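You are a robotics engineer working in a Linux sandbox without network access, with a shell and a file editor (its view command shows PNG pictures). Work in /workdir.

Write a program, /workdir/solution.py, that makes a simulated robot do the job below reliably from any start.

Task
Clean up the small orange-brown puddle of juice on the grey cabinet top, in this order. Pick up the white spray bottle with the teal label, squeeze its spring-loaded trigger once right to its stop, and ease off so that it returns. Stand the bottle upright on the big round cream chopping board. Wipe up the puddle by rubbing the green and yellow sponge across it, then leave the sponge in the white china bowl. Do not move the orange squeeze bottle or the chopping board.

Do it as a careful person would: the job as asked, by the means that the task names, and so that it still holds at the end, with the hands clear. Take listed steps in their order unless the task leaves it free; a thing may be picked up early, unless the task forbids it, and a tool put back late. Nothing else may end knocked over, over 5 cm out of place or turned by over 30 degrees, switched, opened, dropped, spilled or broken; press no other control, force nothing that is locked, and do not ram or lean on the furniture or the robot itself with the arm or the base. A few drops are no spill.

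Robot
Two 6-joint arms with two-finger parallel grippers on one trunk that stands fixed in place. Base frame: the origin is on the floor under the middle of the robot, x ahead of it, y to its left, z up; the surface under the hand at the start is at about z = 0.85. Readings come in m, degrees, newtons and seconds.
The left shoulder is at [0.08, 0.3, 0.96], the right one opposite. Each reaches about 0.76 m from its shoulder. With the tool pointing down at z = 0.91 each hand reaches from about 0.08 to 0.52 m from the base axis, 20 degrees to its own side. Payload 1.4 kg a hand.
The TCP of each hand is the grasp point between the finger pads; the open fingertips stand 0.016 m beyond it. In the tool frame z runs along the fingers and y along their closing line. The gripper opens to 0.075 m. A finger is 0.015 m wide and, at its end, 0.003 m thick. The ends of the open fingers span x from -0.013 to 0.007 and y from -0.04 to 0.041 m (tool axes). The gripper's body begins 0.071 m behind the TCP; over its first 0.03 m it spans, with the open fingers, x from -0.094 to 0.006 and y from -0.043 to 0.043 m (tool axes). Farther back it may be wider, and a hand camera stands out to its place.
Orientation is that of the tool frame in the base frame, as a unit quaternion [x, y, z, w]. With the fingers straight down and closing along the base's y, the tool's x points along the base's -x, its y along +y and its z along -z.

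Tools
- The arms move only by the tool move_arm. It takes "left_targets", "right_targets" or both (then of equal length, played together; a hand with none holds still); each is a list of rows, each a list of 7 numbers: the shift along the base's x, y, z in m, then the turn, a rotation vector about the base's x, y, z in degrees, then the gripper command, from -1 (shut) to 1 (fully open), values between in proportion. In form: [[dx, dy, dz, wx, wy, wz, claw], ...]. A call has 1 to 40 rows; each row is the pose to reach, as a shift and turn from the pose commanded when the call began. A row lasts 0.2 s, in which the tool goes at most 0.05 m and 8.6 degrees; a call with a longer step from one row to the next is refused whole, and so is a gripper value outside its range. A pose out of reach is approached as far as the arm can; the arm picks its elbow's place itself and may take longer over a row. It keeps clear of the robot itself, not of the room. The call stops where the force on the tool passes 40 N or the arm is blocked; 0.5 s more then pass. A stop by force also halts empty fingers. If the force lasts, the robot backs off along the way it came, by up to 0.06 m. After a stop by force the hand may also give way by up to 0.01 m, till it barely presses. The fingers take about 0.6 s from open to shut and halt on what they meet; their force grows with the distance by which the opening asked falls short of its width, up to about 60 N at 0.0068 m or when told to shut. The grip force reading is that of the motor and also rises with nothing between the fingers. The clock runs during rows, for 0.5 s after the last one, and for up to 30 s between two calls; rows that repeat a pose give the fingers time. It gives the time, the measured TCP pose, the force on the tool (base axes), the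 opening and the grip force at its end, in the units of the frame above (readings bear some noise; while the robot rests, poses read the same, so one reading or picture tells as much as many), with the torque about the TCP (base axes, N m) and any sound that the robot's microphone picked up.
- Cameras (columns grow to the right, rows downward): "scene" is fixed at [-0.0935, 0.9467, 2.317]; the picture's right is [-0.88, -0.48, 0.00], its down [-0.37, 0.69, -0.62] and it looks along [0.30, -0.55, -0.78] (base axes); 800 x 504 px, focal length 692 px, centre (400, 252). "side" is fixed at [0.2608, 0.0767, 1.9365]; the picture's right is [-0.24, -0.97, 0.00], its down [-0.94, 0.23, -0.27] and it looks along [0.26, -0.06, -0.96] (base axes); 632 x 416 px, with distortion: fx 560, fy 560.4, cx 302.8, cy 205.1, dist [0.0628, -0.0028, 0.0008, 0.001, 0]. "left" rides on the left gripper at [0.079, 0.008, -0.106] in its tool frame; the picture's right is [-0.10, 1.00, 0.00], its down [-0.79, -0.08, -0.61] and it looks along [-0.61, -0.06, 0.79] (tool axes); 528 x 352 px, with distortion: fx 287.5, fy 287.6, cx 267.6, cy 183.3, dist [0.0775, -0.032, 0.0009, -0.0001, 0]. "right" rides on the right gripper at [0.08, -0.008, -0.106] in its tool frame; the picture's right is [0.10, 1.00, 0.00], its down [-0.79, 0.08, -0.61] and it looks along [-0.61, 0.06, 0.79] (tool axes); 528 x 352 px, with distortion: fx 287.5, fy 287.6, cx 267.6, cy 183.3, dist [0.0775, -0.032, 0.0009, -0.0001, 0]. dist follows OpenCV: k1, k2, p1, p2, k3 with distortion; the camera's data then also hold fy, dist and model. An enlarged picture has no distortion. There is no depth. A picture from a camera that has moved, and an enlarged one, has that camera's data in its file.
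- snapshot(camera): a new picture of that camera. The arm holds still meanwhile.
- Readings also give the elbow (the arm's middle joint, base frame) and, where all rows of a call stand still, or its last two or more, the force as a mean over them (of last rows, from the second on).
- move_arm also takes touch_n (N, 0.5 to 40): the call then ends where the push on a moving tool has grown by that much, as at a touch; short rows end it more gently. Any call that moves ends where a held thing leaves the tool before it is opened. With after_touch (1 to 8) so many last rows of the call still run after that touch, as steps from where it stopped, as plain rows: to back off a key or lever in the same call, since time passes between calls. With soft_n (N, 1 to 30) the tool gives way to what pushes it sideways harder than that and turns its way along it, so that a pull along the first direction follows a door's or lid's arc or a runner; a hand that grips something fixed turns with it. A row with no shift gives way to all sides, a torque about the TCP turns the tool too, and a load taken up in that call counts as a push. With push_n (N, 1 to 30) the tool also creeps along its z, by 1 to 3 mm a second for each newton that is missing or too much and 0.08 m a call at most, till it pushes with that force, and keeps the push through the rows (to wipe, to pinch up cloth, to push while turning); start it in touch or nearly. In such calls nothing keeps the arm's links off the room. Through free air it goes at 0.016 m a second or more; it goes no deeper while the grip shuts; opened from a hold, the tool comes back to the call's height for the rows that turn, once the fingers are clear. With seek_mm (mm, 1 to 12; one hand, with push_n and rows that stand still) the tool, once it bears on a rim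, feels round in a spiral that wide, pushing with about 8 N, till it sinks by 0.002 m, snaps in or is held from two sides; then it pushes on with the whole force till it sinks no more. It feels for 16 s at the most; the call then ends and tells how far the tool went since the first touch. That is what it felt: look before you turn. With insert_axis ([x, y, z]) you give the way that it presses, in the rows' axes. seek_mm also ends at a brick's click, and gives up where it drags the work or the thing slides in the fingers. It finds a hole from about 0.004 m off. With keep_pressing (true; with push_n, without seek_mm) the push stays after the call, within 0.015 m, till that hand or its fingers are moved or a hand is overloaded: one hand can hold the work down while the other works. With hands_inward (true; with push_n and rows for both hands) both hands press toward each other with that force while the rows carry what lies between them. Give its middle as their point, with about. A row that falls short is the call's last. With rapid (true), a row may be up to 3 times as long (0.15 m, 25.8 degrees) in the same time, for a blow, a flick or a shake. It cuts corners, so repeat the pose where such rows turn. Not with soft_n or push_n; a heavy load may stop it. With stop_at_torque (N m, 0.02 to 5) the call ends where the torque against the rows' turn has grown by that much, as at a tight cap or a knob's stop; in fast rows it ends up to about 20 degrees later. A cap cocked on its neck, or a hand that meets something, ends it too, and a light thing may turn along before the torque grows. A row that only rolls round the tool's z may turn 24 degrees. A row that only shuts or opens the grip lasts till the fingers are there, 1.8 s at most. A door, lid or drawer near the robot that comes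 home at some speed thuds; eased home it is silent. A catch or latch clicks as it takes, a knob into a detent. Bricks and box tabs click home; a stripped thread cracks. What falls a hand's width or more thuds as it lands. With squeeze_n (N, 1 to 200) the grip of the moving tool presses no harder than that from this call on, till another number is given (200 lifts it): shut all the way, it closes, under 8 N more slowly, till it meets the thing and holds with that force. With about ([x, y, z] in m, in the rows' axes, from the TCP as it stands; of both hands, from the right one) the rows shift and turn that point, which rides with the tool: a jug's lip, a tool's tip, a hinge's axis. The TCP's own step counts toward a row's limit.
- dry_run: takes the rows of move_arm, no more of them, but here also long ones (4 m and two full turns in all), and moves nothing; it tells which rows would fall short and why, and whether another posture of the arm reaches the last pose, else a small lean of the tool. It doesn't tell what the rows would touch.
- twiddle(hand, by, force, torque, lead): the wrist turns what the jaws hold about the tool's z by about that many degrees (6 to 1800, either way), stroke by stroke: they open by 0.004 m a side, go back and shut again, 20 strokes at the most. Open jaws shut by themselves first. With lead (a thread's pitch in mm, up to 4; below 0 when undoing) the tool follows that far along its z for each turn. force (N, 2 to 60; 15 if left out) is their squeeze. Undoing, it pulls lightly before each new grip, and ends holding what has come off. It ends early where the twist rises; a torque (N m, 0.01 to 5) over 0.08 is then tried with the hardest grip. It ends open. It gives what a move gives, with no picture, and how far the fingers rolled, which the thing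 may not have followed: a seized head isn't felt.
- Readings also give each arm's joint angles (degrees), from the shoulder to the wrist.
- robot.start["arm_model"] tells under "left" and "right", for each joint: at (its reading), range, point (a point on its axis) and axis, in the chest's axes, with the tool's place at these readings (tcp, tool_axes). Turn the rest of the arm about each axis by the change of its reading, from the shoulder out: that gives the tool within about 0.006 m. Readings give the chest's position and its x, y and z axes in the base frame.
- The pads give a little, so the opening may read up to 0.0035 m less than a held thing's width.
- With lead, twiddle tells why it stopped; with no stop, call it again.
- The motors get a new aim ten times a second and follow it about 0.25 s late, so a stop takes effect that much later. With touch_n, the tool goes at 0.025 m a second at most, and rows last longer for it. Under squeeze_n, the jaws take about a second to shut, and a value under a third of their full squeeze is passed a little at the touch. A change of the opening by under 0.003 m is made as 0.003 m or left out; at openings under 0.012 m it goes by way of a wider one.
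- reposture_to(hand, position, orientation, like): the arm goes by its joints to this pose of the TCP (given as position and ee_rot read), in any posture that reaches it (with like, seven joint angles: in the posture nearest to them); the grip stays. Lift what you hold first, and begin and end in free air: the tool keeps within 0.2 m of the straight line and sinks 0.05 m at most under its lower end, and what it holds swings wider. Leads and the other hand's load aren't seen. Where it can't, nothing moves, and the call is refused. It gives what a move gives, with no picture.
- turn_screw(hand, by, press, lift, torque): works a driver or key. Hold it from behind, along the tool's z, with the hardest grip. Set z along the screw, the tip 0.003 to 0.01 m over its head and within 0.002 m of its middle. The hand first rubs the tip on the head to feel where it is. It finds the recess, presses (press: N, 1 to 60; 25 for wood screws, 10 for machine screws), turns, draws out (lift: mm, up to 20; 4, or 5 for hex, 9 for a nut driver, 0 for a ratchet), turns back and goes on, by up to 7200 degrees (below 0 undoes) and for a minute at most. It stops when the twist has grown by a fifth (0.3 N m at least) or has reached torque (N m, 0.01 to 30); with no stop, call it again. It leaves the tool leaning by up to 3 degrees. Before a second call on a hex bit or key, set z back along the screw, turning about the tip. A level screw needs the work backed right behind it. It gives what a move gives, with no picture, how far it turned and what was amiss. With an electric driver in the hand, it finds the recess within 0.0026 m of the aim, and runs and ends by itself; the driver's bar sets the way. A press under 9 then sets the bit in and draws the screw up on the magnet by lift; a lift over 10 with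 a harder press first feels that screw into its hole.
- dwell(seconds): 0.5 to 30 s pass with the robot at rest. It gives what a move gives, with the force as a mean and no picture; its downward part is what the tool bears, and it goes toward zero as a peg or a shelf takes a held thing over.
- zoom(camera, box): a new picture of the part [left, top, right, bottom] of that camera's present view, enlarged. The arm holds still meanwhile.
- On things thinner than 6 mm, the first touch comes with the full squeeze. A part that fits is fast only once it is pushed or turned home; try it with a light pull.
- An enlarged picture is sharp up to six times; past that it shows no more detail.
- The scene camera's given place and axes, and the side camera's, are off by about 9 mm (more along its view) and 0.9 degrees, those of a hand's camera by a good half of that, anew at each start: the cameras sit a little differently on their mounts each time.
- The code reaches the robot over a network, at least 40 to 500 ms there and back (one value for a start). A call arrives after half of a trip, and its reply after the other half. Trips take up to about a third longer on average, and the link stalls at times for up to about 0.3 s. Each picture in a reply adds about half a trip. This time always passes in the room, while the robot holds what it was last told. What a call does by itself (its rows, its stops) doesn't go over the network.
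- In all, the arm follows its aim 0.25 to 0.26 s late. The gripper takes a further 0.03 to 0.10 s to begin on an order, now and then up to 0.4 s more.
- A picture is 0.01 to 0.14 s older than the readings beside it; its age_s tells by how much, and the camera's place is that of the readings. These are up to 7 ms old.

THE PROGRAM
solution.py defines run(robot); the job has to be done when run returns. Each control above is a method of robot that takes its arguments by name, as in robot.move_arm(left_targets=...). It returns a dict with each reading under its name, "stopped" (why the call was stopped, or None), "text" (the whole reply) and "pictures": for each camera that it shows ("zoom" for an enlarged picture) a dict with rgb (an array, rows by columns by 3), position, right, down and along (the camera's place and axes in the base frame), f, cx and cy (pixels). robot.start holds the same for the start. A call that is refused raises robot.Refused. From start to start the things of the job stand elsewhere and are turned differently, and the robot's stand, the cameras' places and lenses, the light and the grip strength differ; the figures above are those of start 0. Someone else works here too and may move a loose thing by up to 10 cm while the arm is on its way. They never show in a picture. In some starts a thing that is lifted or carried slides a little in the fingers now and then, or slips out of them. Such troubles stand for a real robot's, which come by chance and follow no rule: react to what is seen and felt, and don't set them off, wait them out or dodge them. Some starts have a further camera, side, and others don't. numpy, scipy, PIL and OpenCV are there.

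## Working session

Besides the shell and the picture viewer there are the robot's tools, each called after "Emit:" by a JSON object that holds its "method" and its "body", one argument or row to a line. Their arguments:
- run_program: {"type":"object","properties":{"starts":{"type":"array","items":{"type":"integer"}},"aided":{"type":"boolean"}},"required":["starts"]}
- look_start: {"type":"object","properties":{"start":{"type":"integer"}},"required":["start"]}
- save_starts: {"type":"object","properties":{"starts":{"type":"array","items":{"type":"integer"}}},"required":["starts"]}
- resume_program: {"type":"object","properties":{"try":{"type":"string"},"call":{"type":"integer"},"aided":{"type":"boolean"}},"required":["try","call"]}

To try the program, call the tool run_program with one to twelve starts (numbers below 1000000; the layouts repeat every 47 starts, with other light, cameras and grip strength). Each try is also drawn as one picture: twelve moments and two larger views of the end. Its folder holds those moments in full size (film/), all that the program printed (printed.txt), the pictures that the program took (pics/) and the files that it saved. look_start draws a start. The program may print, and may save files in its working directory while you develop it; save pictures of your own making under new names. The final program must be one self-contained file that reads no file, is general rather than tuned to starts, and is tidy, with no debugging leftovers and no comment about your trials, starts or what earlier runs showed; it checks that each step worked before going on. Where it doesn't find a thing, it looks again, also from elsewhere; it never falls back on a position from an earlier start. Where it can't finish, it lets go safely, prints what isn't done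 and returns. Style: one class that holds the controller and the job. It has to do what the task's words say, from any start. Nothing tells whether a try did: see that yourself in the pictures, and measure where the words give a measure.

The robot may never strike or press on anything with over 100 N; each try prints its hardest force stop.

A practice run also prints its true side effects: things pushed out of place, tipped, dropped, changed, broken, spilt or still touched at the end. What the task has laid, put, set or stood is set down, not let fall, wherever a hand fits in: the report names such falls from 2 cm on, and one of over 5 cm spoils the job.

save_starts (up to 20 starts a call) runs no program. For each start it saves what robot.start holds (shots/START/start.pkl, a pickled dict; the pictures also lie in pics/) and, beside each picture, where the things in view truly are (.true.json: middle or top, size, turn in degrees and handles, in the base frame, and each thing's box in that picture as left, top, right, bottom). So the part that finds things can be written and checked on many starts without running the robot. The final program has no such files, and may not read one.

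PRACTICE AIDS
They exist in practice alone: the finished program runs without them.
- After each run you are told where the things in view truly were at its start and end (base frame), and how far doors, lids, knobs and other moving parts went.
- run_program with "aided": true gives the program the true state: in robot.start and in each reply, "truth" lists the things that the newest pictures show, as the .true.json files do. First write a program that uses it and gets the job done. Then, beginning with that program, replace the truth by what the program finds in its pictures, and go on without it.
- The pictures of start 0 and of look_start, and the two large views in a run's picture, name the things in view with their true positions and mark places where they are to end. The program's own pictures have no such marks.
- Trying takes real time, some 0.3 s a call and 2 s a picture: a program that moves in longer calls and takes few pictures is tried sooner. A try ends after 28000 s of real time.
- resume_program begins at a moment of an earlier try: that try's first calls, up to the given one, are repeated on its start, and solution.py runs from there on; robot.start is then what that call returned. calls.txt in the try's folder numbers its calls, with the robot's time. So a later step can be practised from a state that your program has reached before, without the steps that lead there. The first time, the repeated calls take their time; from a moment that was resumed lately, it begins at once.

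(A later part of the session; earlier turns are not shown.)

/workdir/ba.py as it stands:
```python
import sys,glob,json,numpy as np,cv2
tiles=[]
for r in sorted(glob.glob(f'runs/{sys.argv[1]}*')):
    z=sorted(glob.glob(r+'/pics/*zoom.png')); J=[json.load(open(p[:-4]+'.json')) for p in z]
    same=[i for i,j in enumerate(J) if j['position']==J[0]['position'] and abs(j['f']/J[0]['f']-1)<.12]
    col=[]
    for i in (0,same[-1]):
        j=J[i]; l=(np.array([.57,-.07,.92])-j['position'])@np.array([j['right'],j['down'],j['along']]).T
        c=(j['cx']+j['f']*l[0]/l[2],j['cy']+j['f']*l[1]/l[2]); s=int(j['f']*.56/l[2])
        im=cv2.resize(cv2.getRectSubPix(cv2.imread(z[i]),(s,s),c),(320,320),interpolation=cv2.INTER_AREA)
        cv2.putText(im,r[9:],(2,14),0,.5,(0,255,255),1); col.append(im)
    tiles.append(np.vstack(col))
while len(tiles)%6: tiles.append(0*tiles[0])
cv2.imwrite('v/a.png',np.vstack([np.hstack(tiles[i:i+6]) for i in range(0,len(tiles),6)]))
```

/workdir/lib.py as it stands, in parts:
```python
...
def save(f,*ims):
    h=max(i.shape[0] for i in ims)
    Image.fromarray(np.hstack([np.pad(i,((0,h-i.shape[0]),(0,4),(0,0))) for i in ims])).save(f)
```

Emit:
{"method": "run_program", "body": {
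  "starts": [173,174,175,176,177,178,179,180,181,182,183,184]
}}

```text
start 173: the program ran to its end; ended at 180 s after 89 calls; force stops 0; side effects: none; picture: runs/054_start173/film.png
truly, at the start (base frame, m): spray bottle middle [0.691, -0.032, 0.985], turned 93.0 degrees; spray bottle trigger middle [0.693, -0.069, 1.075], turned to -0.0 degrees (shut 0.0, open 20.0); chopping board middle [0.646, 0.264, 0.858], turned 164.0 degrees; sponge middle [0.549, -0.171, 0.866]; china bowl middle [0.759, -0.264, 0.878], turned -101.0 degrees; chilli squeeze bottle middle [0.537, -0.302, 0.956], turned 138.0 degrees; cabinet drawer middle [0.599, 0.283, 0.688], slid to 0.0 (shut 0.0, open 0.26); sink scraper middle [0.678, 0.546, 0.859], turned -88.0 degrees; freezer door middle [0.387, -0.615, 1.005], turned to 0.0 degrees (shut 0.0, open 110.0); tall cabinet door middle [0.494, -0.121, 0.466], turned to 0.0 degrees (shut 0.0, open 88.0)
truly, at the end (base frame, m): spray bottle middle [0.646, 0.262, 1.001], turned 149.0 degrees; spray bottle trigger middle [0.678, 0.243, 1.091], turned to -0.0 degrees (shut 0.0, open 20.0); chopping board middle [0.646, 0.264, 0.858], turned 164.0 degrees; sponge middle [0.762, -0.268, 0.876]; china bowl middle [0.759, -0.264, 0.878], turned -101.0 degrees; chilli squeeze bottle middle [0.537, -0.302, 0.956], turned 138.0 degrees; spice jar middle [0.513, -0.428, 1.28], turned -118.0 degrees; spice jar middle [0.565, -0.396, 1.278], turned -115.0 degrees; spice jar middle [0.492, -0.49, 1.278], turned -132.0 degrees; spice jar lid middle [0.513, -0.428, 1.327], turned -118.0 degrees; freezer door middle [0.387, -0.615, 1.005], turned to 0.0 degrees (shut 0.0, open 110.0); spice jar lid middle [0.565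, -0.396, 1.323], turned -115.0 degrees; spice jar middle [0.572, -0.472, 1.28], turned -120.0 degrees
truly, parts that move: spray bottle trigger turns from 0 (shut) to 20 (open) degrees: -0 at the start, -0 to 20 on the way, -0 at the end; cabinet drawer slides from 0 (shut) to 260 (open) mm: 0 at the start, 0 to 0 on the way, 0 at the end; freezer door turns from 0 (shut) to 110 (open) degrees: 0 at the start, 0 to 0 on the way, 0 at the end; tall cabinet door turns from 0 (shut) to 88 (open) degrees: 0 at the start, 0 to 0 on the way, 0 at the end; sink tap knob turns from 0 (shut) to 120 (open) degrees: 0 at the start, 0 to 0 on the way, 0 at the end
The job is done.

start 174: the program ran to its end; ended at 170 s after 101 calls; force stops 0; side effects: none; picture: runs/054_start174/film.png
truly, at the start (base frame, m): spray bottle middle [0.654, -0.068, 0.985], turned 35.0 degrees; spray bottle trigger middle [0.624, -0.089, 1.075], turned to -0.0 degrees (shut 0.0, open 20.0); chopping board middle [0.645, 0.198, 0.858], turned -174.0 degrees; sponge middle [0.484, -0.251, 0.867]; china bowl middle [0.719, -0.287, 0.878], turned -67.0 degrees; chilli squeeze bottle middle [0.577, -0.353, 0.955], turned -174.0 degrees; cabinet drawer middle [0.549, 0.233, 0.688], slid to 0.0 (shut 0.0, open 0.26); sink scraper middle [0.628, 0.496, 0.859], turned -88.0 degrees; freezer door middle [0.337, -0.665, 1.005], turned to 0.0 degrees (shut 0.0, open 110.0); spice jar middle [0.515, -0.446, 1.278], turned -115.0 degrees; spice jar middle [0.463, -0.478, 1.28], turned -118.0 degrees; tall cabinet door middle [0.444, -0.171, 0.466], turned to 0.0 degrees (shut 0.0, open 88.0)
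truly, at the end (base frame, m): spray bottle middle [0.593, 0.156, 1.001], turned 41.0 degrees; spray bottle trigger middle [0.566, 0.132, 1.092], turned to -0.0 degrees (shut 0.0, open 20.0); chopping board middle [0.645, 0.198, 0.858], turned -174.0 degrees; sponge middle [0.724, -0.285, 0.877]; china bowl middle [0.719, -0.287, 0.878], turned -67.0 degrees; chilli squeeze bottle middle [0.577, -0.353, 0.955], turned -174.0 degrees; spice jar middle [0.463, -0.478, 1.28], turned -118.0 degrees; spice jar middle [0.515, -0.446, 1.278], turned -115.0 degrees; spice jar lid middle [0.463, -0.478, 1.327], turned -118.0 degrees; spice jar lid middle [0.515, -0.446, 1.323], turned -115.0 degrees; spice jar middle [0.442, -0.54, 1.278], turned -132.0 degrees; spice jar lid middle [0.442, -0.54, 1.323], turned -132.0 degrees; spice jar middle [0.57, -0.483, 1.284], turned -110.0 degrees; cabinet drawer middle [0.549, 0.233, 0.688], slid to 0.0 (shut 0.0, open 0.26); freezer door middle [0.337, -0.665, 1.005], turned to 0.0 degrees (shut 0.0, open 110.0)
truly, parts that move: spray bottle trigger turns from 0 (shut) to 20 (open) degrees: -0 at the start, -0 to 20 on the way, -0 at the end; cabinet drawer slides from 0 (shut) to 260 (open) mm: 0 at the start, 0 to 0 on the way, 0 at the end; freezer door turns from 0 (shut) to 110 (open) degrees: 0 at the start, 0 to 0 on the way, 0 at the end; tall cabinet door turns from 0 (shut) to 88 (open) degrees: 0 at the start, 0 to 0 on the way, 0 at the end
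The spray bottle slipped out of the right hand.
The job is done.

start 175: the program ran to its end; ended at 182 s after 92 calls; force stops 0; side effects: none; picture: runs/054_start175/film.png
truly, at the start (base frame, m): spray bottle middle [0.66, -0.071, 0.985], turned -176.0 degrees; spray bottle trigger middle [0.697, -0.068, 1.075], turned to -0.0 degrees (shut 0.0, open 20.0); chopping board middle [0.644, 0.214, 0.858], turned 100.0 degrees; sponge middle [0.48, -0.206, 0.867]; china bowl middle [0.693, -0.226, 0.878], turned -142.0 degrees; chilli squeeze bottle middle [0.528, -0.316, 0.955], turned 110.0 degrees; cabinet drawer middle [0.549, 0.233, 0.688], slid to 0.0 (shut 0.0, open 0.26); sink scraper middle [0.628, 0.496, 0.859], turned -88.0 degrees; freezer door middle [0.337, -0.665, 1.005], turned to 0.0 degrees (shut 0.0, open 110.0)
truly, at the end (base frame, m): spray bottle middle [0.604, 0.173, 1.001], turned -139.0 degrees; spray bottle trigger middle [0.632, 0.197, 1.092], turned to -0.0 degrees (shut 0.0, open 20.0); chopping board middle [0.644, 0.214, 0.858], turned 100.0 degrees; sponge middle [0.696, -0.226, 0.875]; china bowl middle [0.693, -0.226, 0.878], turned -142.0 degrees; chilli squeeze bottle middle [0.528, -0.316, 0.955], turned 110.0 degrees; spice jar middle [0.463, -0.478, 1.28], turned -118.0 degrees; spice jar middle [0.515, -0.446, 1.278], turned -115.0 degrees; spice jar lid middle [0.463, -0.478, 1.327], turned -118.0 degrees; spice jar lid middle [0.515, -0.446, 1.323], turned -115.0 degrees; spice jar middle [0.442, -0.54, 1.278], turned -132.0 degrees; cabinet drawer middle [0.549, 0.233, 0.688], slid to 0.0 (shut 0.0, open 0.26); spice jar middle [0.57, -0.483, 1.284], turned -110.0 degrees
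truly, parts that move: spray bottle trigger turns from 0 (shut) to 20 (open) degrees: -0 at the start, -0 to 20 on the way, -0 at the end; cabinet drawer slides from 0 (shut) to 260 (open) mm: 0 at the start, 0 to 0 on the way, 0 at the end; freezer door turns from 0 (shut) to 110 (open) degrees: 0 at the start, 0 to 0 on the way, 0 at the end; tall cabinet door turns from 0 (shut) to 88 (open) degrees: 0 at the start, 0 to 0 on the way, 0 at the end
The job is done.

start 176: the program ran to its end; ended at 175 s after 96 calls; force stops 0; side effects: none; picture: runs/054_start176/film.png
truly, at the start (base frame, m): spray bottle middle [0.651, -0.058, 0.985], turned -17.0 degrees; spray bottle trigger middle [0.616, -0.047, 1.075], turned to -0.0 degrees (shut 0.0, open 20.0); chopping board middle [0.638, 0.246, 0.858], turned 4.0 degrees; sponge middle [0.508, -0.188, 0.866]; china bowl middle [0.715, -0.271, 0.878], turned -156.0 degrees; chilli squeeze bottle middle [0.49, -0.346, 0.956], turned -124.0 degrees; cabinet drawer middle [0.549, 0.233, 0.688], slid to 0.0 (shut 0.0, open 0.26); sink scraper middle [0.628, 0.496, 0.859], turned -88.0 degrees; freezer door middle [0.337, -0.665, 1.005], turned to 0.0 degrees (shut 0.0, open 110.0)
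truly, at the end (base frame, m): spray bottle middle [0.636, 0.257, 1.001], turned -24.0 degrees; spray bottle trigger middle [0.603, 0.271, 1.092], turned to -0.0 degrees (shut 0.0, open 20.0); chopping board middle [0.638, 0.246, 0.858], turned 4.0 degrees; sponge middle [0.721, -0.273, 0.878]; china bowl middle [0.715, -0.271, 0.878], turned -156.0 degrees; chilli squeeze bottle middle [0.49, -0.346, 0.956], turned -124.0 degrees; spice jar middle [0.463, -0.478, 1.28], turned -118.0 degrees; spice jar middle [0.515, -0.446, 1.278], turned -115.0 degrees; spice jar lid middle [0.515, -0.446, 1.323], turned -115.0 degrees; spice jar middle [0.442, -0.54, 1.278], turned -132.0 degrees; spice jar middle [0.522, -0.522, 1.28], turned -120.0 degrees; spice jar middle [0.57, -0.483, 1.284], turned -110.0 degrees; freezer door middle [0.337, -0.665, 1.005], turned to 0.0 degrees (shut 0.0, open 110.0)
truly, parts that move: spray bottle trigger turns from 0 (shut) to 20 (open) degrees: -0 at the start, -0 to 20 on the way, -0 at the end; cabinet drawer slides from 0 (shut) to 260 (open) mm: 0 at the start, 0 to 0 on the way, 0 at the end; freezer door turns from 0 (shut) to 110 (open) degrees: 0 at the start, 0 to 0 on the way, 0 at the end; sink tap knob turns from 0 (shut) to 120 (open) degrees: 0 at the start, 0 to 0 on the way, 0 at the end; tall cabinet door turns from 0 (shut) to 88 (open) degrees: 0 at the start, 0 to 0 on the way, 0 at the end
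The job is done.

start 177: the program ran to its end; ended at 154 s after 92 calls; force stops 0; side effects: none; picture: runs/054_start177/film.png
truly, at the start (base frame, m): spray bottle middle [0.656, -0.124, 0.985], turned -179.0 degrees; spray bottle trigger middle [0.693, -0.123, 1.075], turned to -0.0 degrees (shut 0.0, open 20.0); chopping board middle [0.582, 0.197, 0.858], turned -3.0 degrees; sponge middle [0.502, -0.249, 0.866]; china bowl middle [0.718, -0.274, 0.878], turned 112.0 degrees; chilli squeeze bottle middle [0.463, -0.386, 0.956], turned -70.0 degrees; cabinet drawer middle [0.549, 0.183, 0.688], slid to 0.0 (shut 0.0, open 0.26); sink scraper middle [0.628, 0.446, 0.859], turned -88.0 degrees; dish soap bottle middle [0.782, 0.482, 0.957], turned -40.0 degrees; freezer door middle [0.337, -0.715, 1.005], turned to 0.0 degrees (shut 0.0, open 110.0); tall cabinet door middle [0.444, -0.221, 0.466], turned to 0.0 degrees (shut 0.0, open 88.0)
truly, at the end (base frame, m): spray bottle middle [0.548, 0.159, 1.001], turned -139.0 degrees; spray bottle trigger middle [0.575, 0.183, 1.092], turned to -0.0 degrees (shut 0.0, open 20.0); chopping board middle [0.582, 0.197, 0.858], turned -3.0 degrees; sponge middle [0.722, -0.275, 0.876]; china bowl middle [0.718, -0.274, 0.878], turned 111.0 degrees; chilli squeeze bottle middle [0.463, -0.386, 0.956], turned -70.0 degrees; spice jar middle [0.463, -0.528, 1.28], turned -118.0 degrees; spice jar middle [0.515, -0.496, 1.278], turned -115.0 degrees; sink scraper middle [0.628, 0.446, 0.859], turned -88.0 degrees; spice jar lid middle [0.515, -0.496, 1.323], turned -115.0 degrees; spice jar lid middle [0.463, -0.528, 1.327], turned -118.0 degrees; cabinet drawer middle [0.549, 0.183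, 0.688], slid to 0.0 (shut 0.0, open 0.26)
truly, parts that move: spray bottle trigger turns from 0 (shut) to 20 (open) degrees: -0 at the start, -0 to 20 on the way, -0 at the end; cabinet drawer slides from 0 (shut) to 260 (open) mm: 0 at the start, 0 to 0 on the way, 0 at the end; freezer door turns from 0 (shut) to 110 (open) degrees: 0 at the start, 0 to 0 on the way, 0 at the end; tall cabinet door turns from 0 (shut) to 88 (open) degrees: 0 at the start, 0 to 0 on the way, 0 at the end; sink tap knob turns from 0 (shut) to 120 (open) degrees: 0 at the start, 0 to 0 on the way, 0 at the end
The job is done.

start 178: the program ran to its end; ended at 166 s after 92 calls; force stops 0; side effects: none; picture: runs/054_start178/film.png
truly, at the start (base frame, m): spray bottle middle [0.641, -0.089, 0.985], turned -17.0 degrees; spray bottle trigger middle [0.606, -0.078, 1.075], turned to -0.0 degrees (shut 0.0, open 20.0); chopping board middle [0.601, 0.202, 0.858], turned 93.0 degrees; sponge middle [0.494, -0.212, 0.866]; china bowl middle [0.71, -0.256, 0.878], turned 169.0 degrees; chilli squeeze bottle middle [0.492, -0.318, 0.956], turned 116.0 degrees; cabinet drawer middle [0.549, 0.233, 0.688], slid to 0.0 (shut 0.0, open 0.26); sink scraper middle [0.628, 0.496, 0.859], turned -88.0 degrees; freezer door middle [0.337, -0.665, 1.005], turned to 0.0 degrees (shut 0.0, open 110.0)
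truly, at the end (base frame, m): spray bottle middle [0.566, 0.161, 1.001], turned 41.0 degrees; spray bottle trigger middle [0.538, 0.137, 1.092], turned to -0.0 degrees (shut 0.0, open 20.0); chopping board middle [0.601, 0.202, 0.858], turned 93.0 degrees; sponge middle [0.714, -0.26, 0.877]; china bowl middle [0.71, -0.256, 0.878], turned 169.0 degrees; chilli squeeze bottle middle [0.492, -0.318, 0.956], turned 116.0 degrees; spice jar middle [0.463, -0.478, 1.28], turned -118.0 degrees; spice jar middle [0.515, -0.446, 1.278], turned -115.0 degrees; spice jar lid middle [0.463, -0.478, 1.327], turned -118.0 degrees; spice jar lid middle [0.515, -0.446, 1.323], turned -115.0 degrees; spice jar lid middle [0.442, -0.54, 1.323], turned -132.0 degrees; spice jar middle [0.57, -0.483, 1.284], turned -110.0 degrees; freezer door middle [0.337, -0.665, 1.005], turned to 0.0 degrees (shut 0.0, open 110.0)
truly, parts that move: spray bottle trigger turns from 0 (shut) to 20 (open) degrees: -0 at the start, -0 to 20 on the way, -0 at the end; cabinet drawer slides from 0 (shut) to 260 (open) mm: 0 at the start, 0 to 0 on the way, 0 at the end; freezer door turns from 0 (shut) to 110 (open) degrees: 0 at the start, 0 to 0 on the way, 0 at the end; tall cabinet door turns from 0 (shut) to 88 (open) degrees: 0 at the start, 0 to 0 on the way, 0 at the end
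The job is done.

start 179: the program ran to its end; ended at 178 s after 93 calls; force stops 0; side effects: none; picture: runs/054_start179/film.png
truly, at the start (base frame, m): spray bottle middle [0.607, -0.07, 0.985], turned 145.0 degrees; spray bottle trigger middle [0.637, -0.091, 1.075], turned to -0.0 degrees (shut 0.0, open 20.0); chopping board middle [0.542, 0.205, 0.858], turned 99.0 degrees; sponge middle [0.452, -0.241, 0.866]; china bowl middle [0.61, -0.253, 0.878], turned -12.0 degrees; chilli squeeze bottle middle [0.449, -0.329, 0.955], turned -166.0 degrees; cabinet drawer middle [0.499, 0.233, 0.688], slid to 0.0 (shut 0.0, open 0.26); sink scraper middle [0.578, 0.496, 0.859], turned -88.0 degrees; dish soap bottle middle [0.732, 0.532, 0.957], turned -40.0 degrees; tall cabinet door middle [0.394, -0.171, 0.466], turned to 0.0 degrees (shut 0.0, open 88.0)
truly, at the end (base frame, m): spray bottle middle [0.533, 0.18, 1.001], turned 141.0 degrees; spray bottle trigger middle [0.562, 0.157, 1.091], turned to -0.0 degrees (shut 0.0, open 20.0); chopping board middle [0.542, 0.205, 0.858], turned 99.0 degrees; sponge middle [0.61, -0.262, 0.878]; china bowl middle [0.61, -0.253, 0.878], turned -12.0 degrees; chilli squeeze bottle middle [0.449, -0.329, 0.955], turned -166.0 degrees; spice jar middle [0.465, -0.446, 1.278], turned -115.0 degrees; spice jar middle [0.413, -0.478, 1.28], turned -118.0 degrees; spice jar middle [0.392, -0.54, 1.278], turned -132.0 degrees; cabinet drawer middle [0.499, 0.233, 0.688], slid to 0.0 (shut 0.0, open 0.26); spice jar middle [0.52, -0.483, 1.284], turned -110.0 degrees; sink scraper middle [0.578, 0.496, 0.859], turned -88.0 degrees; freezer door middle [0.287, -0.665, 1.005], turned to 0.0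 degrees (shut 0.0, open 110.0)
truly, parts that move: spray bottle trigger turns from 0 (shut) to 20 (open) degrees: -0 at the start, -0 to 20 on the way, -0 at the end; cabinet drawer slides from 0 (shut) to 260 (open) mm: 0 at the start, 0 to 0 on the way, 0 at the end; tall cabinet door turns from 0 (shut) to 88 (open) degrees: 0 at the start, 0 to 0 on the way, 0 at the end; freezer door turns from 0 (shut) to 110 (open) degrees: 0 at the start, 0 to 0 on the way, 0 at the end; sink tap knob turns from 0 (shut) to 120 (open) degrees: 0 at the start, 0 to 0 on the way, 0 at the end
The job is done.

start 180: the program ran to its end; ended at 171 s after 100 calls; force stops 0; side effects: none; picture: runs/054_start180/film.png
truly, at the start (base frame, m): spray bottle middle [0.647, -0.053, 0.985], turned -4.0 degrees; spray bottle trigger middle [0.61, -0.05, 1.075], turned to -0.0 degrees (shut 0.0, open 20.0); chopping board middle [0.623, 0.22, 0.858], turned 79.0 degrees; sponge middle [0.56, -0.202, 0.866]; china bowl middle [0.741, -0.24, 0.878], turned 101.0 degrees; chilli squeeze bottle middle [0.506, -0.313, 0.955], turned -3.0 degrees; cabinet drawer middle [0.549, 0.233, 0.688], slid to 0.0 (shut 0.0, open 0.26); sink scraper middle [0.628, 0.496, 0.859], turned -88.0 degrees; freezer door middle [0.337, -0.665, 1.005], turned to 0.0 degrees (shut 0.0, open 110.0)
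truly, at the end (base frame, m): spray bottle middle [0.584, 0.16, 1.001], turned 40.0 degrees; spray bottle trigger middle [0.557, 0.136, 1.092], turned to -0.0 degrees (shut 0.0, open 20.0); chopping board middle [0.623, 0.22, 0.858], turned 79.0 degrees; sponge middle [0.748, -0.238, 0.879]; china bowl middle [0.74, -0.239, 0.878], turned 101.0 degrees; chilli squeeze bottle middle [0.506, -0.313, 0.955], turned -3.0 degrees; spice jar middle [0.463, -0.478, 1.28], turned -118.0 degrees; spice jar middle [0.515, -0.446, 1.278], turned -115.0 degrees; spice jar lid middle [0.463, -0.478, 1.327], turned -118.0 degrees; spice jar lid middle [0.515, -0.446, 1.323], turned -115.0 degrees; spice jar middle [0.442, -0.54, 1.278], turned -132.0 degrees; spice jar middle [0.522, -0.522, 1.28], turned -120.0 degrees; spice jar middle [0.57, -0.483, 1.284], turned -110.0 degrees; freezer door middle [0.337, -0.665, 1.005], turned to 0.0 degrees (shut 0.0, open 110.0)
truly, parts that move: spray bottle trigger turns from 0 (shut) to 20 (open) degrees: -0 at the start, -0 to 20 on the way, -0 at the end; cabinet drawer slides from 0 (shut) to 260 (open) mm: 0 at the start, 0 to 0 on the way, 0 at the end; freezer door turns from 0 (shut) to 110 (open) degrees: 0 at the start, 0 to 0 on the way, 0 at the end; tall cabinet door turns from 0 (shut) to 88 (open) degrees: 0 at the start, 0 to 0 on the way, 0 at the end
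The job is done.

start 181: the program ran to its end; ended at 318 s after 145 calls; force stops 0; side effects: none; picture: runs/054_start181/film.png
truly, at the start (base frame, m): spray bottle middle [0.639, -0.077, 0.985], turned -66.0 degrees; spray bottle trigger middle [0.624, -0.043, 1.075], turned to -0.0 degrees (shut 0.0, open 20.0); chopping board middle [0.633, 0.203, 0.858], turned 8.0 degrees; sponge middle [0.488, -0.248, 0.867]; china bowl middle [0.683, -0.261, 0.878], turned 55.0 degrees; chilli squeeze bottle middle [0.489, -0.355, 0.956], turned 117.0 degrees; cabinet drawer middle [0.549, 0.233, 0.688], slid to 0.0 (shut 0.0, open 0.26); sink scraper middle [0.628, 0.496, 0.859], turned -88.0 degrees; freezer door middle [0.337, -0.665, 1.005], turned to 0.0 degrees (shut 0.0, open 110.0)
truly, at the end (base frame, m): spray bottle middle [0.623, 0.211, 1.001], turned -48.0 degrees; spray bottle trigger middle [0.598, 0.239, 1.092], turned to -0.0 degrees (shut 0.0, open 20.0); chopping board middle [0.633, 0.203, 0.858], turned 8.0 degrees; sponge middle [0.689, -0.257, 0.878]; china bowl middle [0.683, -0.261, 0.878], turned 55.0 degrees; chilli squeeze bottle middle [0.489, -0.355, 0.956], turned 117.0 degrees; spice jar middle [0.463, -0.478, 1.28], turned -118.0 degrees; spice jar middle [0.515, -0.446, 1.278], turned -115.0 degrees; spice jar lid middle [0.463, -0.478, 1.327], turned -118.0 degrees; spice jar lid middle [0.515, -0.446, 1.323], turned -115.0 degrees; spice jar middle [0.442, -0.54, 1.278], turned -132.0 degrees; spice jar lid middle [0.442, -0.54, 1.323], turned -132.0 degrees; spice jar middle [0.522, -0.522, 1.28], turned -120.0 degrees; freezer door middle [0.337, -0.665, 1.005], turned to 0.0 degrees (shut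 0.0, open 110.0); spice jar middle [0.57, -0.483, 1.284], turned -110.0 degrees
truly, parts that move: spray bottle trigger turns from 0 (shut) to 20 (open) degrees: -0 at the start, -0 to 20 on the way, -0 at the end; cabinet drawer slides from 0 (shut) to 260 (open) mm: 0 at the start, 0 to 0 on the way, 0 at the end; freezer door turns from 0 (shut) to 110 (open) degrees: 0 at the start, 0 to 0 on the way, 0 at the end; sink tap knob turns from 0 (shut) to 120 (open) degrees: 0 at the start, 0 to 0 on the way, 0 at the end; tall cabinet door turns from 0 (shut) to 88 (open) degrees: 0 at the start, 0 to 0 on the way, 0 at the end
Not done: wipe up the puddle.

start 182: the program ran to its end; ended at 168 s after 92 calls; force stops 0; side effects: none; picture: runs/054_start182/film.png
truly, at the start (base frame, m): spray bottle middle [0.625, -0.077, 0.985], turned -90.0 degrees; spray bottle trigger middle [0.625, -0.041, 1.075], turned to -0.0 degrees (shut 0.0, open 20.0); chopping board middle [0.645, 0.202, 0.858], turned -10.0 degrees; sponge middle [0.479, -0.219, 0.867]; china bowl middle [0.722, -0.277, 0.878], turned -24.0 degrees; chilli squeeze bottle middle [0.46, -0.354, 0.956], turned 159.0 degrees; cabinet drawer middle [0.549, 0.233, 0.688], slid to 0.0 (shut 0.0, open 0.26); sink scraper middle [0.628, 0.496, 0.859], turned -88.0 degrees; freezer door middle [0.337, -0.665, 1.005], turned to 0.0 degrees (shut 0.0, open 110.0)
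truly, at the end (base frame, m): spray bottle middle [0.6, 0.151, 1.001], turned -132.0 degrees; spray bottle trigger middle [0.625, 0.179, 1.092], turned to -0.0 degrees (shut 0.0, open 20.0); chopping board middle [0.645, 0.202, 0.858], turned -10.0 degrees; sponge middle [0.726, -0.278, 0.877]; china bowl middle [0.722, -0.277, 0.878], turned -23.0 degrees; chilli squeeze bottle middle [0.46, -0.354, 0.956], turned 159.0 degrees; spice jar middle [0.463, -0.478, 1.28], turned -118.0 degrees; spice jar middle [0.515, -0.446, 1.278], turned -115.0 degrees; spice jar lid middle [0.463, -0.478, 1.327], turned -118.0 degrees; spice jar lid middle [0.515, -0.446, 1.323], turned -115.0 degrees; freezer door middle [0.337, -0.665, 1.005], turned to 0.0 degrees (shut 0.0, open 110.0); spice jar middle [0.57, -0.483, 1.284], turned -110.0 degrees
truly, parts that move: spray bottle trigger turns from 0 (shut) to 20 (open) degrees: -0 at the start, -0 to 20 on the way, -0 at the end; cabinet drawer slides from 0 (shut) to 260 (open) mm: 0 at the start, 0 to 0 on the way, 0 at the end; freezer door turns from 0 (shut) to 110 (open) degrees: 0 at the start, 0 to 0 on the way, 0 at the end; tall cabinet door turns from 0 (shut) to 88 (open) degrees: 0 at the start, 0 to 0 on the way, 0 at the end
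The job is done.

start 183: the program ran to its end; ended at 203 s after 89 calls; force stops 0; side effects: none; picture: runs/054_start183/film.png
truly, at the start (base frame, m): spray bottle middle [0.588, -0.121, 0.985], turned 152.0 degrees; spray bottle trigger middle [0.621, -0.138, 1.075], turned to -0.0 degrees (shut 0.0, open 20.0); chopping board middle [0.561, 0.136, 0.858], turned -178.0 degrees; sponge middle [0.455, -0.246, 0.866]; china bowl middle [0.67, -0.309, 0.878], turned 125.0 degrees; chilli squeeze bottle middle [0.494, -0.372, 0.955], turned 115.0 degrees; cabinet drawer middle [0.499, 0.183, 0.688], slid to 0.0 (shut 0.0, open 0.26); sink scraper middle [0.578, 0.446, 0.859], turned -88.0 degrees; dish soap bottle middle [0.732, 0.482, 0.957], turned -40.0 degrees; freezer door middle [0.287, -0.715, 1.005], turned to 0.0 degrees (shut 0.0, open 110.0); tall cabinet door middle [0.394, -0.221, 0.466], turned to 0.0 degrees (shut 0.0, open 88.0); sink colander middle [0.525, 0.722, 0.818], turned -90.0 degrees
truly, at the end (base frame, m): spray bottle middle [0.549, 0.13, 1.001], turned -146.0 degrees; spray bottle trigger middle [0.579, 0.151, 1.092], turned to -0.0 degrees (shut 0.0, open 20.0); chopping board middle [0.561, 0.136, 0.858], turned -178.0 degrees; sponge middle [0.675, -0.311, 0.877]; china bowl middle [0.67, -0.309, 0.878], turned 125.0 degrees; chilli squeeze bottle middle [0.494, -0.372, 0.955], turned 115.0 degrees; sink scraper middle [0.578, 0.446, 0.859], turned -88.0 degrees; spice jar middle [0.465, -0.496, 1.278], turned -115.0 degrees; spice jar middle [0.413, -0.528, 1.28], turned -118.0 degrees; cabinet drawer middle [0.499, 0.183, 0.688], slid to 0.0 (shut 0.0, open 0.26); spice jar lid middle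 [0.465, -0.496, 1.323], turned -115.0 degrees; spice jar lid middle [0.413, -0.528, 1.327], turned -118.0 degrees; spice jar middle [0.392, -0.59, 1.278], turned -132.0 degrees; spice jar middle [0.52, -0.533, 1.284], turned -110.0 degrees
truly, parts that move: spray bottle trigger turns from 0 (shut) to 20 (open) degrees: -0 at the start, -0 to 20 on the way, -0 at the end; cabinet drawer slides from 0 (shut) to 260 (open) mm: 0 at the start, 0 to 0 on the way, 0 at the end; freezer door turns from 0 (shut) to 110 (open) degrees: 0 at the start, 0 to 0 on the way, 0 at the end; tall cabinet door turns from 0 (shut) to 88 (open) degrees: 0 at the start, 0 to 0 on the way, 0 at the end
The job is done.

start 184: the program ran to its end; ended at 201 s after 126 calls; force stops 0; side effects: none; picture: runs/054_start184/film.png
truly, at the start (base frame, m): spray bottle middle [0.602, -0.08, 0.985], turned -22.0 degrees; spray bottle trigger middle [0.568, -0.067, 1.075], turned to -0.0 degrees (shut 0.0, open 20.0); chopping board middle [0.535, 0.185, 0.858], turned -90.0 degrees; sponge middle [0.478, -0.219, 0.866]; china bowl middle [0.648, -0.241, 0.878], turned 106.0 degrees; chilli squeeze bottle middle [0.456, -0.314, 0.955], turned 144.0 degrees; cabinet drawer middle [0.499, 0.233, 0.688], slid to 0.0 (shut 0.0, open 0.26); sink scraper middle [0.578, 0.496, 0.859], turned -88.0 degrees; dish soap bottle middle [0.732, 0.532, 0.957], turned -40.0 degrees; tall cabinet door middle [0.394, -0.171, 0.466], turned to 0.0 degrees (shut 0.0, open 88.0)
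truly, at the end (base frame, m): spray bottle middle [0.528, 0.157, 1.001], turned 41.0 degrees; spray bottle trigger middle [0.5, 0.133, 1.092], turned to -0.0 degrees (shut 0.0, open 20.0); chopping board middle [0.535, 0.185, 0.858], turned -90.0 degrees; sponge middle [0.652, -0.24, 0.876]; china bowl middle [0.648, -0.241, 0.878], turned 106.0 degrees; chilli squeeze bottle middle [0.456, -0.314, 0.955], turned 144.0 degrees; spice jar middle [0.465, -0.446, 1.278], turned -115.0 degrees; spice jar middle [0.413, -0.478, 1.28], turned -118.0 degrees; spice jar lid middle [0.465, -0.446, 1.323], turned -115.0 degrees; spice jar lid middle [0.413, -0.478, 1.327], turned -118.0 degrees; spice jar middle [0.52, -0.483, 1.284], turned -110.0 degrees; cabinet drawer middle [0.499, 0.233, 0.688], slid to 0.0 (shut 0.0, open 0.26); sink scraper middle [0.578, 0.496, 0.859], turned -88.0 degrees; spice jar lid middle [0.472, -0.522, 1.327], turned -120.0 degrees; spice jar lid middle [0.52, -0.483, 1.335], turned -110.0 degrees
truly, parts that move: spray bottle trigger turns from 0 (shut) to 20 (open) degrees: -0 at the start, -0 to 20 on the way, -0 at the end; cabinet drawer slides from 0 (shut) to 260 (open) mm: 0 at the start, 0 to 0 on the way, 0 at the end; tall cabinet door turns from 0 (shut) to 88 (open) degrees: 0 at the start, 0 to 0 on the way, 0 at the end
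The spray bottle slipped out of the right hand.
The spray bottle slipped out of the right hand.
The job is done.
```

```bash
cd /workdir && python ba.py 054 && ls runs/ | tail -15 && ls runs/054_start181 runs/054_start181/pics && cat runs/054_start181/printed.txt
```

```text
053_start170
053_start171
053_start172
054_start173
054_start174
054_start175
054_start176
054_start177
054_start178
054_start179
054_start180
054_start181
054_start182
054_start183
054_start184
runs/054_start181:
calls.txt
film
film.png
pics
printed.txt
solution.py

runs/054_start181/pics:
000_left.json
000_left.png
000_right.json
000_right.png
000_scene.json
000_scene.png
000_side.json
000_side.png
004_left.json
004_left.png
008_right.json
008_right.png
009_zoom.json
009_zoom.png
010_zoom.json
010_zoom.png
011_zoom.json
011_zoom.png
013_zoom.json
013_zoom.png
014_zoom.json
014_zoom.png
015_zoom.json
015_zoom.png
016_zoom.json
016_zoom.png
017_zoom.json
017_zoom.png
018_zoom.json
018_zoom.png
021_zoom.json
021_zoom.png
022_left.json
022_left.png
024_left.json
024_left.png
028_left.json
028_left.png
030_left.json
030_left.png
034_left.json
034_left.png
038_right.json
038_right.png
040_right.json
040_right.png
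042_right.json
042_right.png
045_right.json
045_right.png
050_right.json
050_right.png
055_right.json
055_right.png
058_left.json
058_left.png
061_zoom.json
061_zoom.png
067_zoom.json
067_zoom.png
070_zoom.json
070_zoom.png
071_zoom.json
071_zoom.png
072_zoom.json
072_zoom.png
075_zoom.json
075_zoom.png
076_right.json
076_right.png
079_right.json
079_right.png
084_right.json
084_right.png
086_right.json
086_right.png
092_right.json
092_right.png
107_zoom.json
107_zoom.png
120_zoom.json
120_zoom.png
133_zoom.json
133_zoom.png
145_zoom.json
145_zoom.png
157_zoom.json
157_zoom.png
158_zoom.json
158_zoom.png
159_zoom.json
159_zoom.png
160_zoom.json
160_zoom.png
166_zoom.json
166_zoom.png
167_zoom.json
167_zoom.png
173_zoom.json
173_zoom.png
174_zoom.json
174_zoom.png
175_zoom.json
175_zoom.png
Not done: wipe up the puddle.
```

View /workdir/v/a.png

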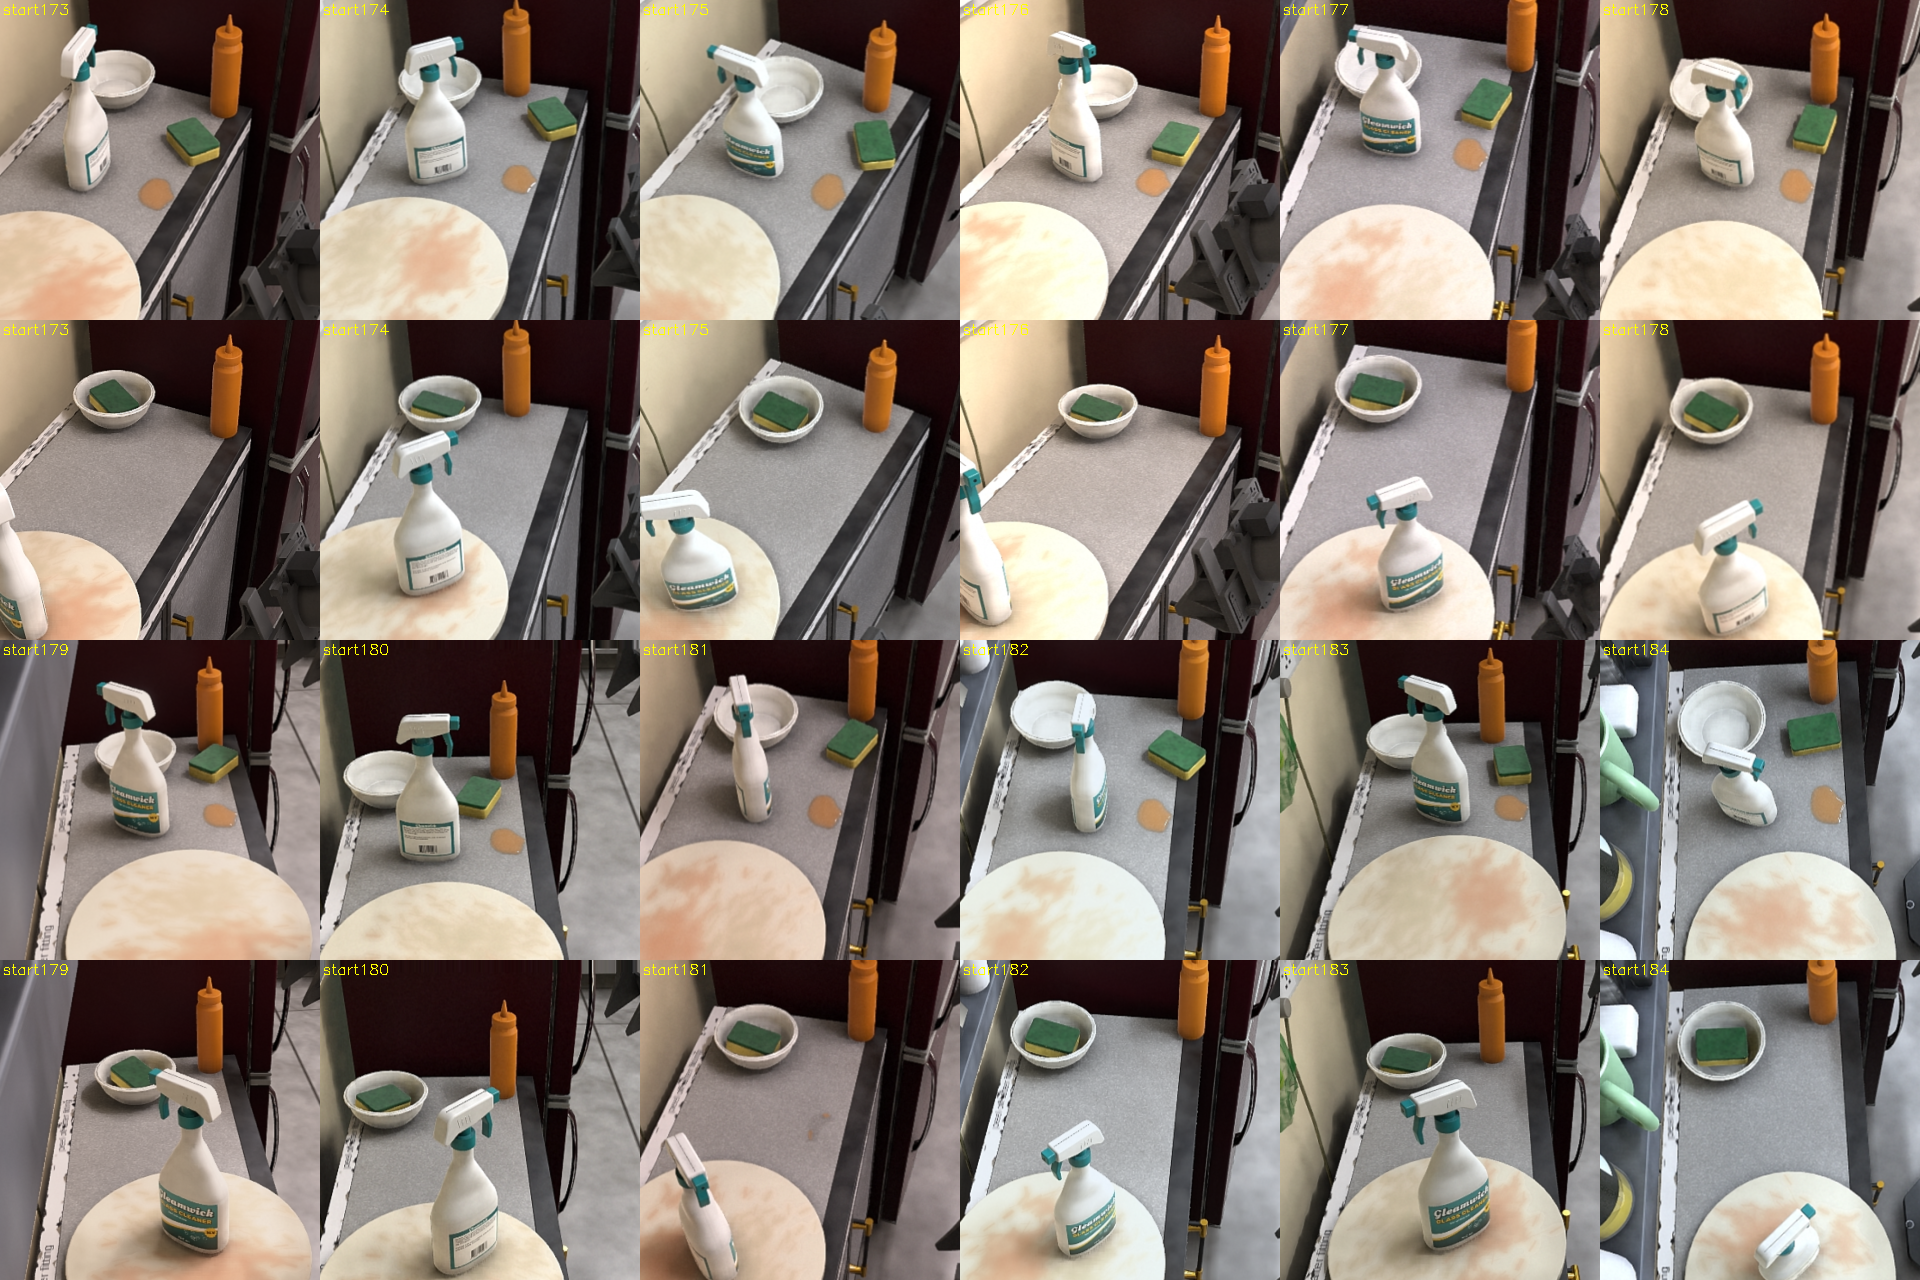

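```bash
cd /workdir && sed -n 74,180p runs/054_start181/calls.txt | cut -c1-220; python - <<'E'
from PIL import Image
fs=['075_zoom','092_right','107_zoom','120_zoom','133_zoom','145_zoom','157_zoom','086_right']
W=Image.new('RGB',(4*480,2*400))
for i,f in enumerate(fs):
    im=Image.open(f'runs/054_start181/pics/{f}.png').convert('RGB'); im.thumbnail((480,400)); W.paste(im,((i%4)*480,(i//4)*400))
W.save('v/b.png')
E
```

```text
74 117.7 s move_arm
75 118.7 s move_arm
76 118.8 s snapshot
77 122.4 s move_arm
78 124.0 s move_arm
79 130.5 s move_arm
80 132.1 s move_arm
81 133.1 s move_arm
82 141.8 s move_arm
83 150.4 s move_arm
84 151.2 s move_arm
85 152.4 s move_arm
86 153.8 s move_arm
87 157.5 s move_arm
88 157.6 s zoom
89 161.3 s move_arm
90 163.0 s move_arm
91 164.0 s move_arm
92 172.6 s move_arm
93 181.3 s move_arm
94 183.8 s move_arm
95 185.0 s move_arm
96 186.7 s move_arm
97 189.8 s move_arm
98 189.9 s zoom
99 194.0 s move_arm
100 195.9 s move_arm
101 196.9 s move_arm
102 205.5 s move_arm
103 214.2 s move_arm
104 218.2 s move_arm
105 219.2 s move_arm
106 220.6 s move_arm
107 224.1 s move_arm
108 224.3 s zoom
109 228.1 s move_arm
110 229.8 s move_arm
111 230.8 s move_arm
112 240.0 s move_arm
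113 248.6 s move_arm
114 254.2 s move_arm
115 255.2 s move_arm
116 256.7 s move_arm
117 259.8 s move_arm
118 259.9 s zoom
119 263.8 s move_arm
120 265.4 s move_arm
121 266.5 s move_arm
122 275.1 s move_arm
123 283.7 s move_arm
124 290.9 s move_arm
125 292.0 s move_arm
126 293.4 s move_arm
127 296.6 s move_arm
128 296.7 s zoom
129 296.9 s zoom
130 297.4 s zoom
131 297.6 s zoom
132 302.1 s move_arm
133 303.1 s move_arm
134 304.2 s move_arm
135 305.2 s move_arm
136 305.3 s zoom
137 305.7 s zoom
138 308.7 s move_arm
139 310.2 s move_arm
140 311.4 s move_arm
141 313.2 s move_arm
142 316.9 s move_arm
143 317.0 s zoom
144 317.4 s zoom
145 317.6 s zoom
```

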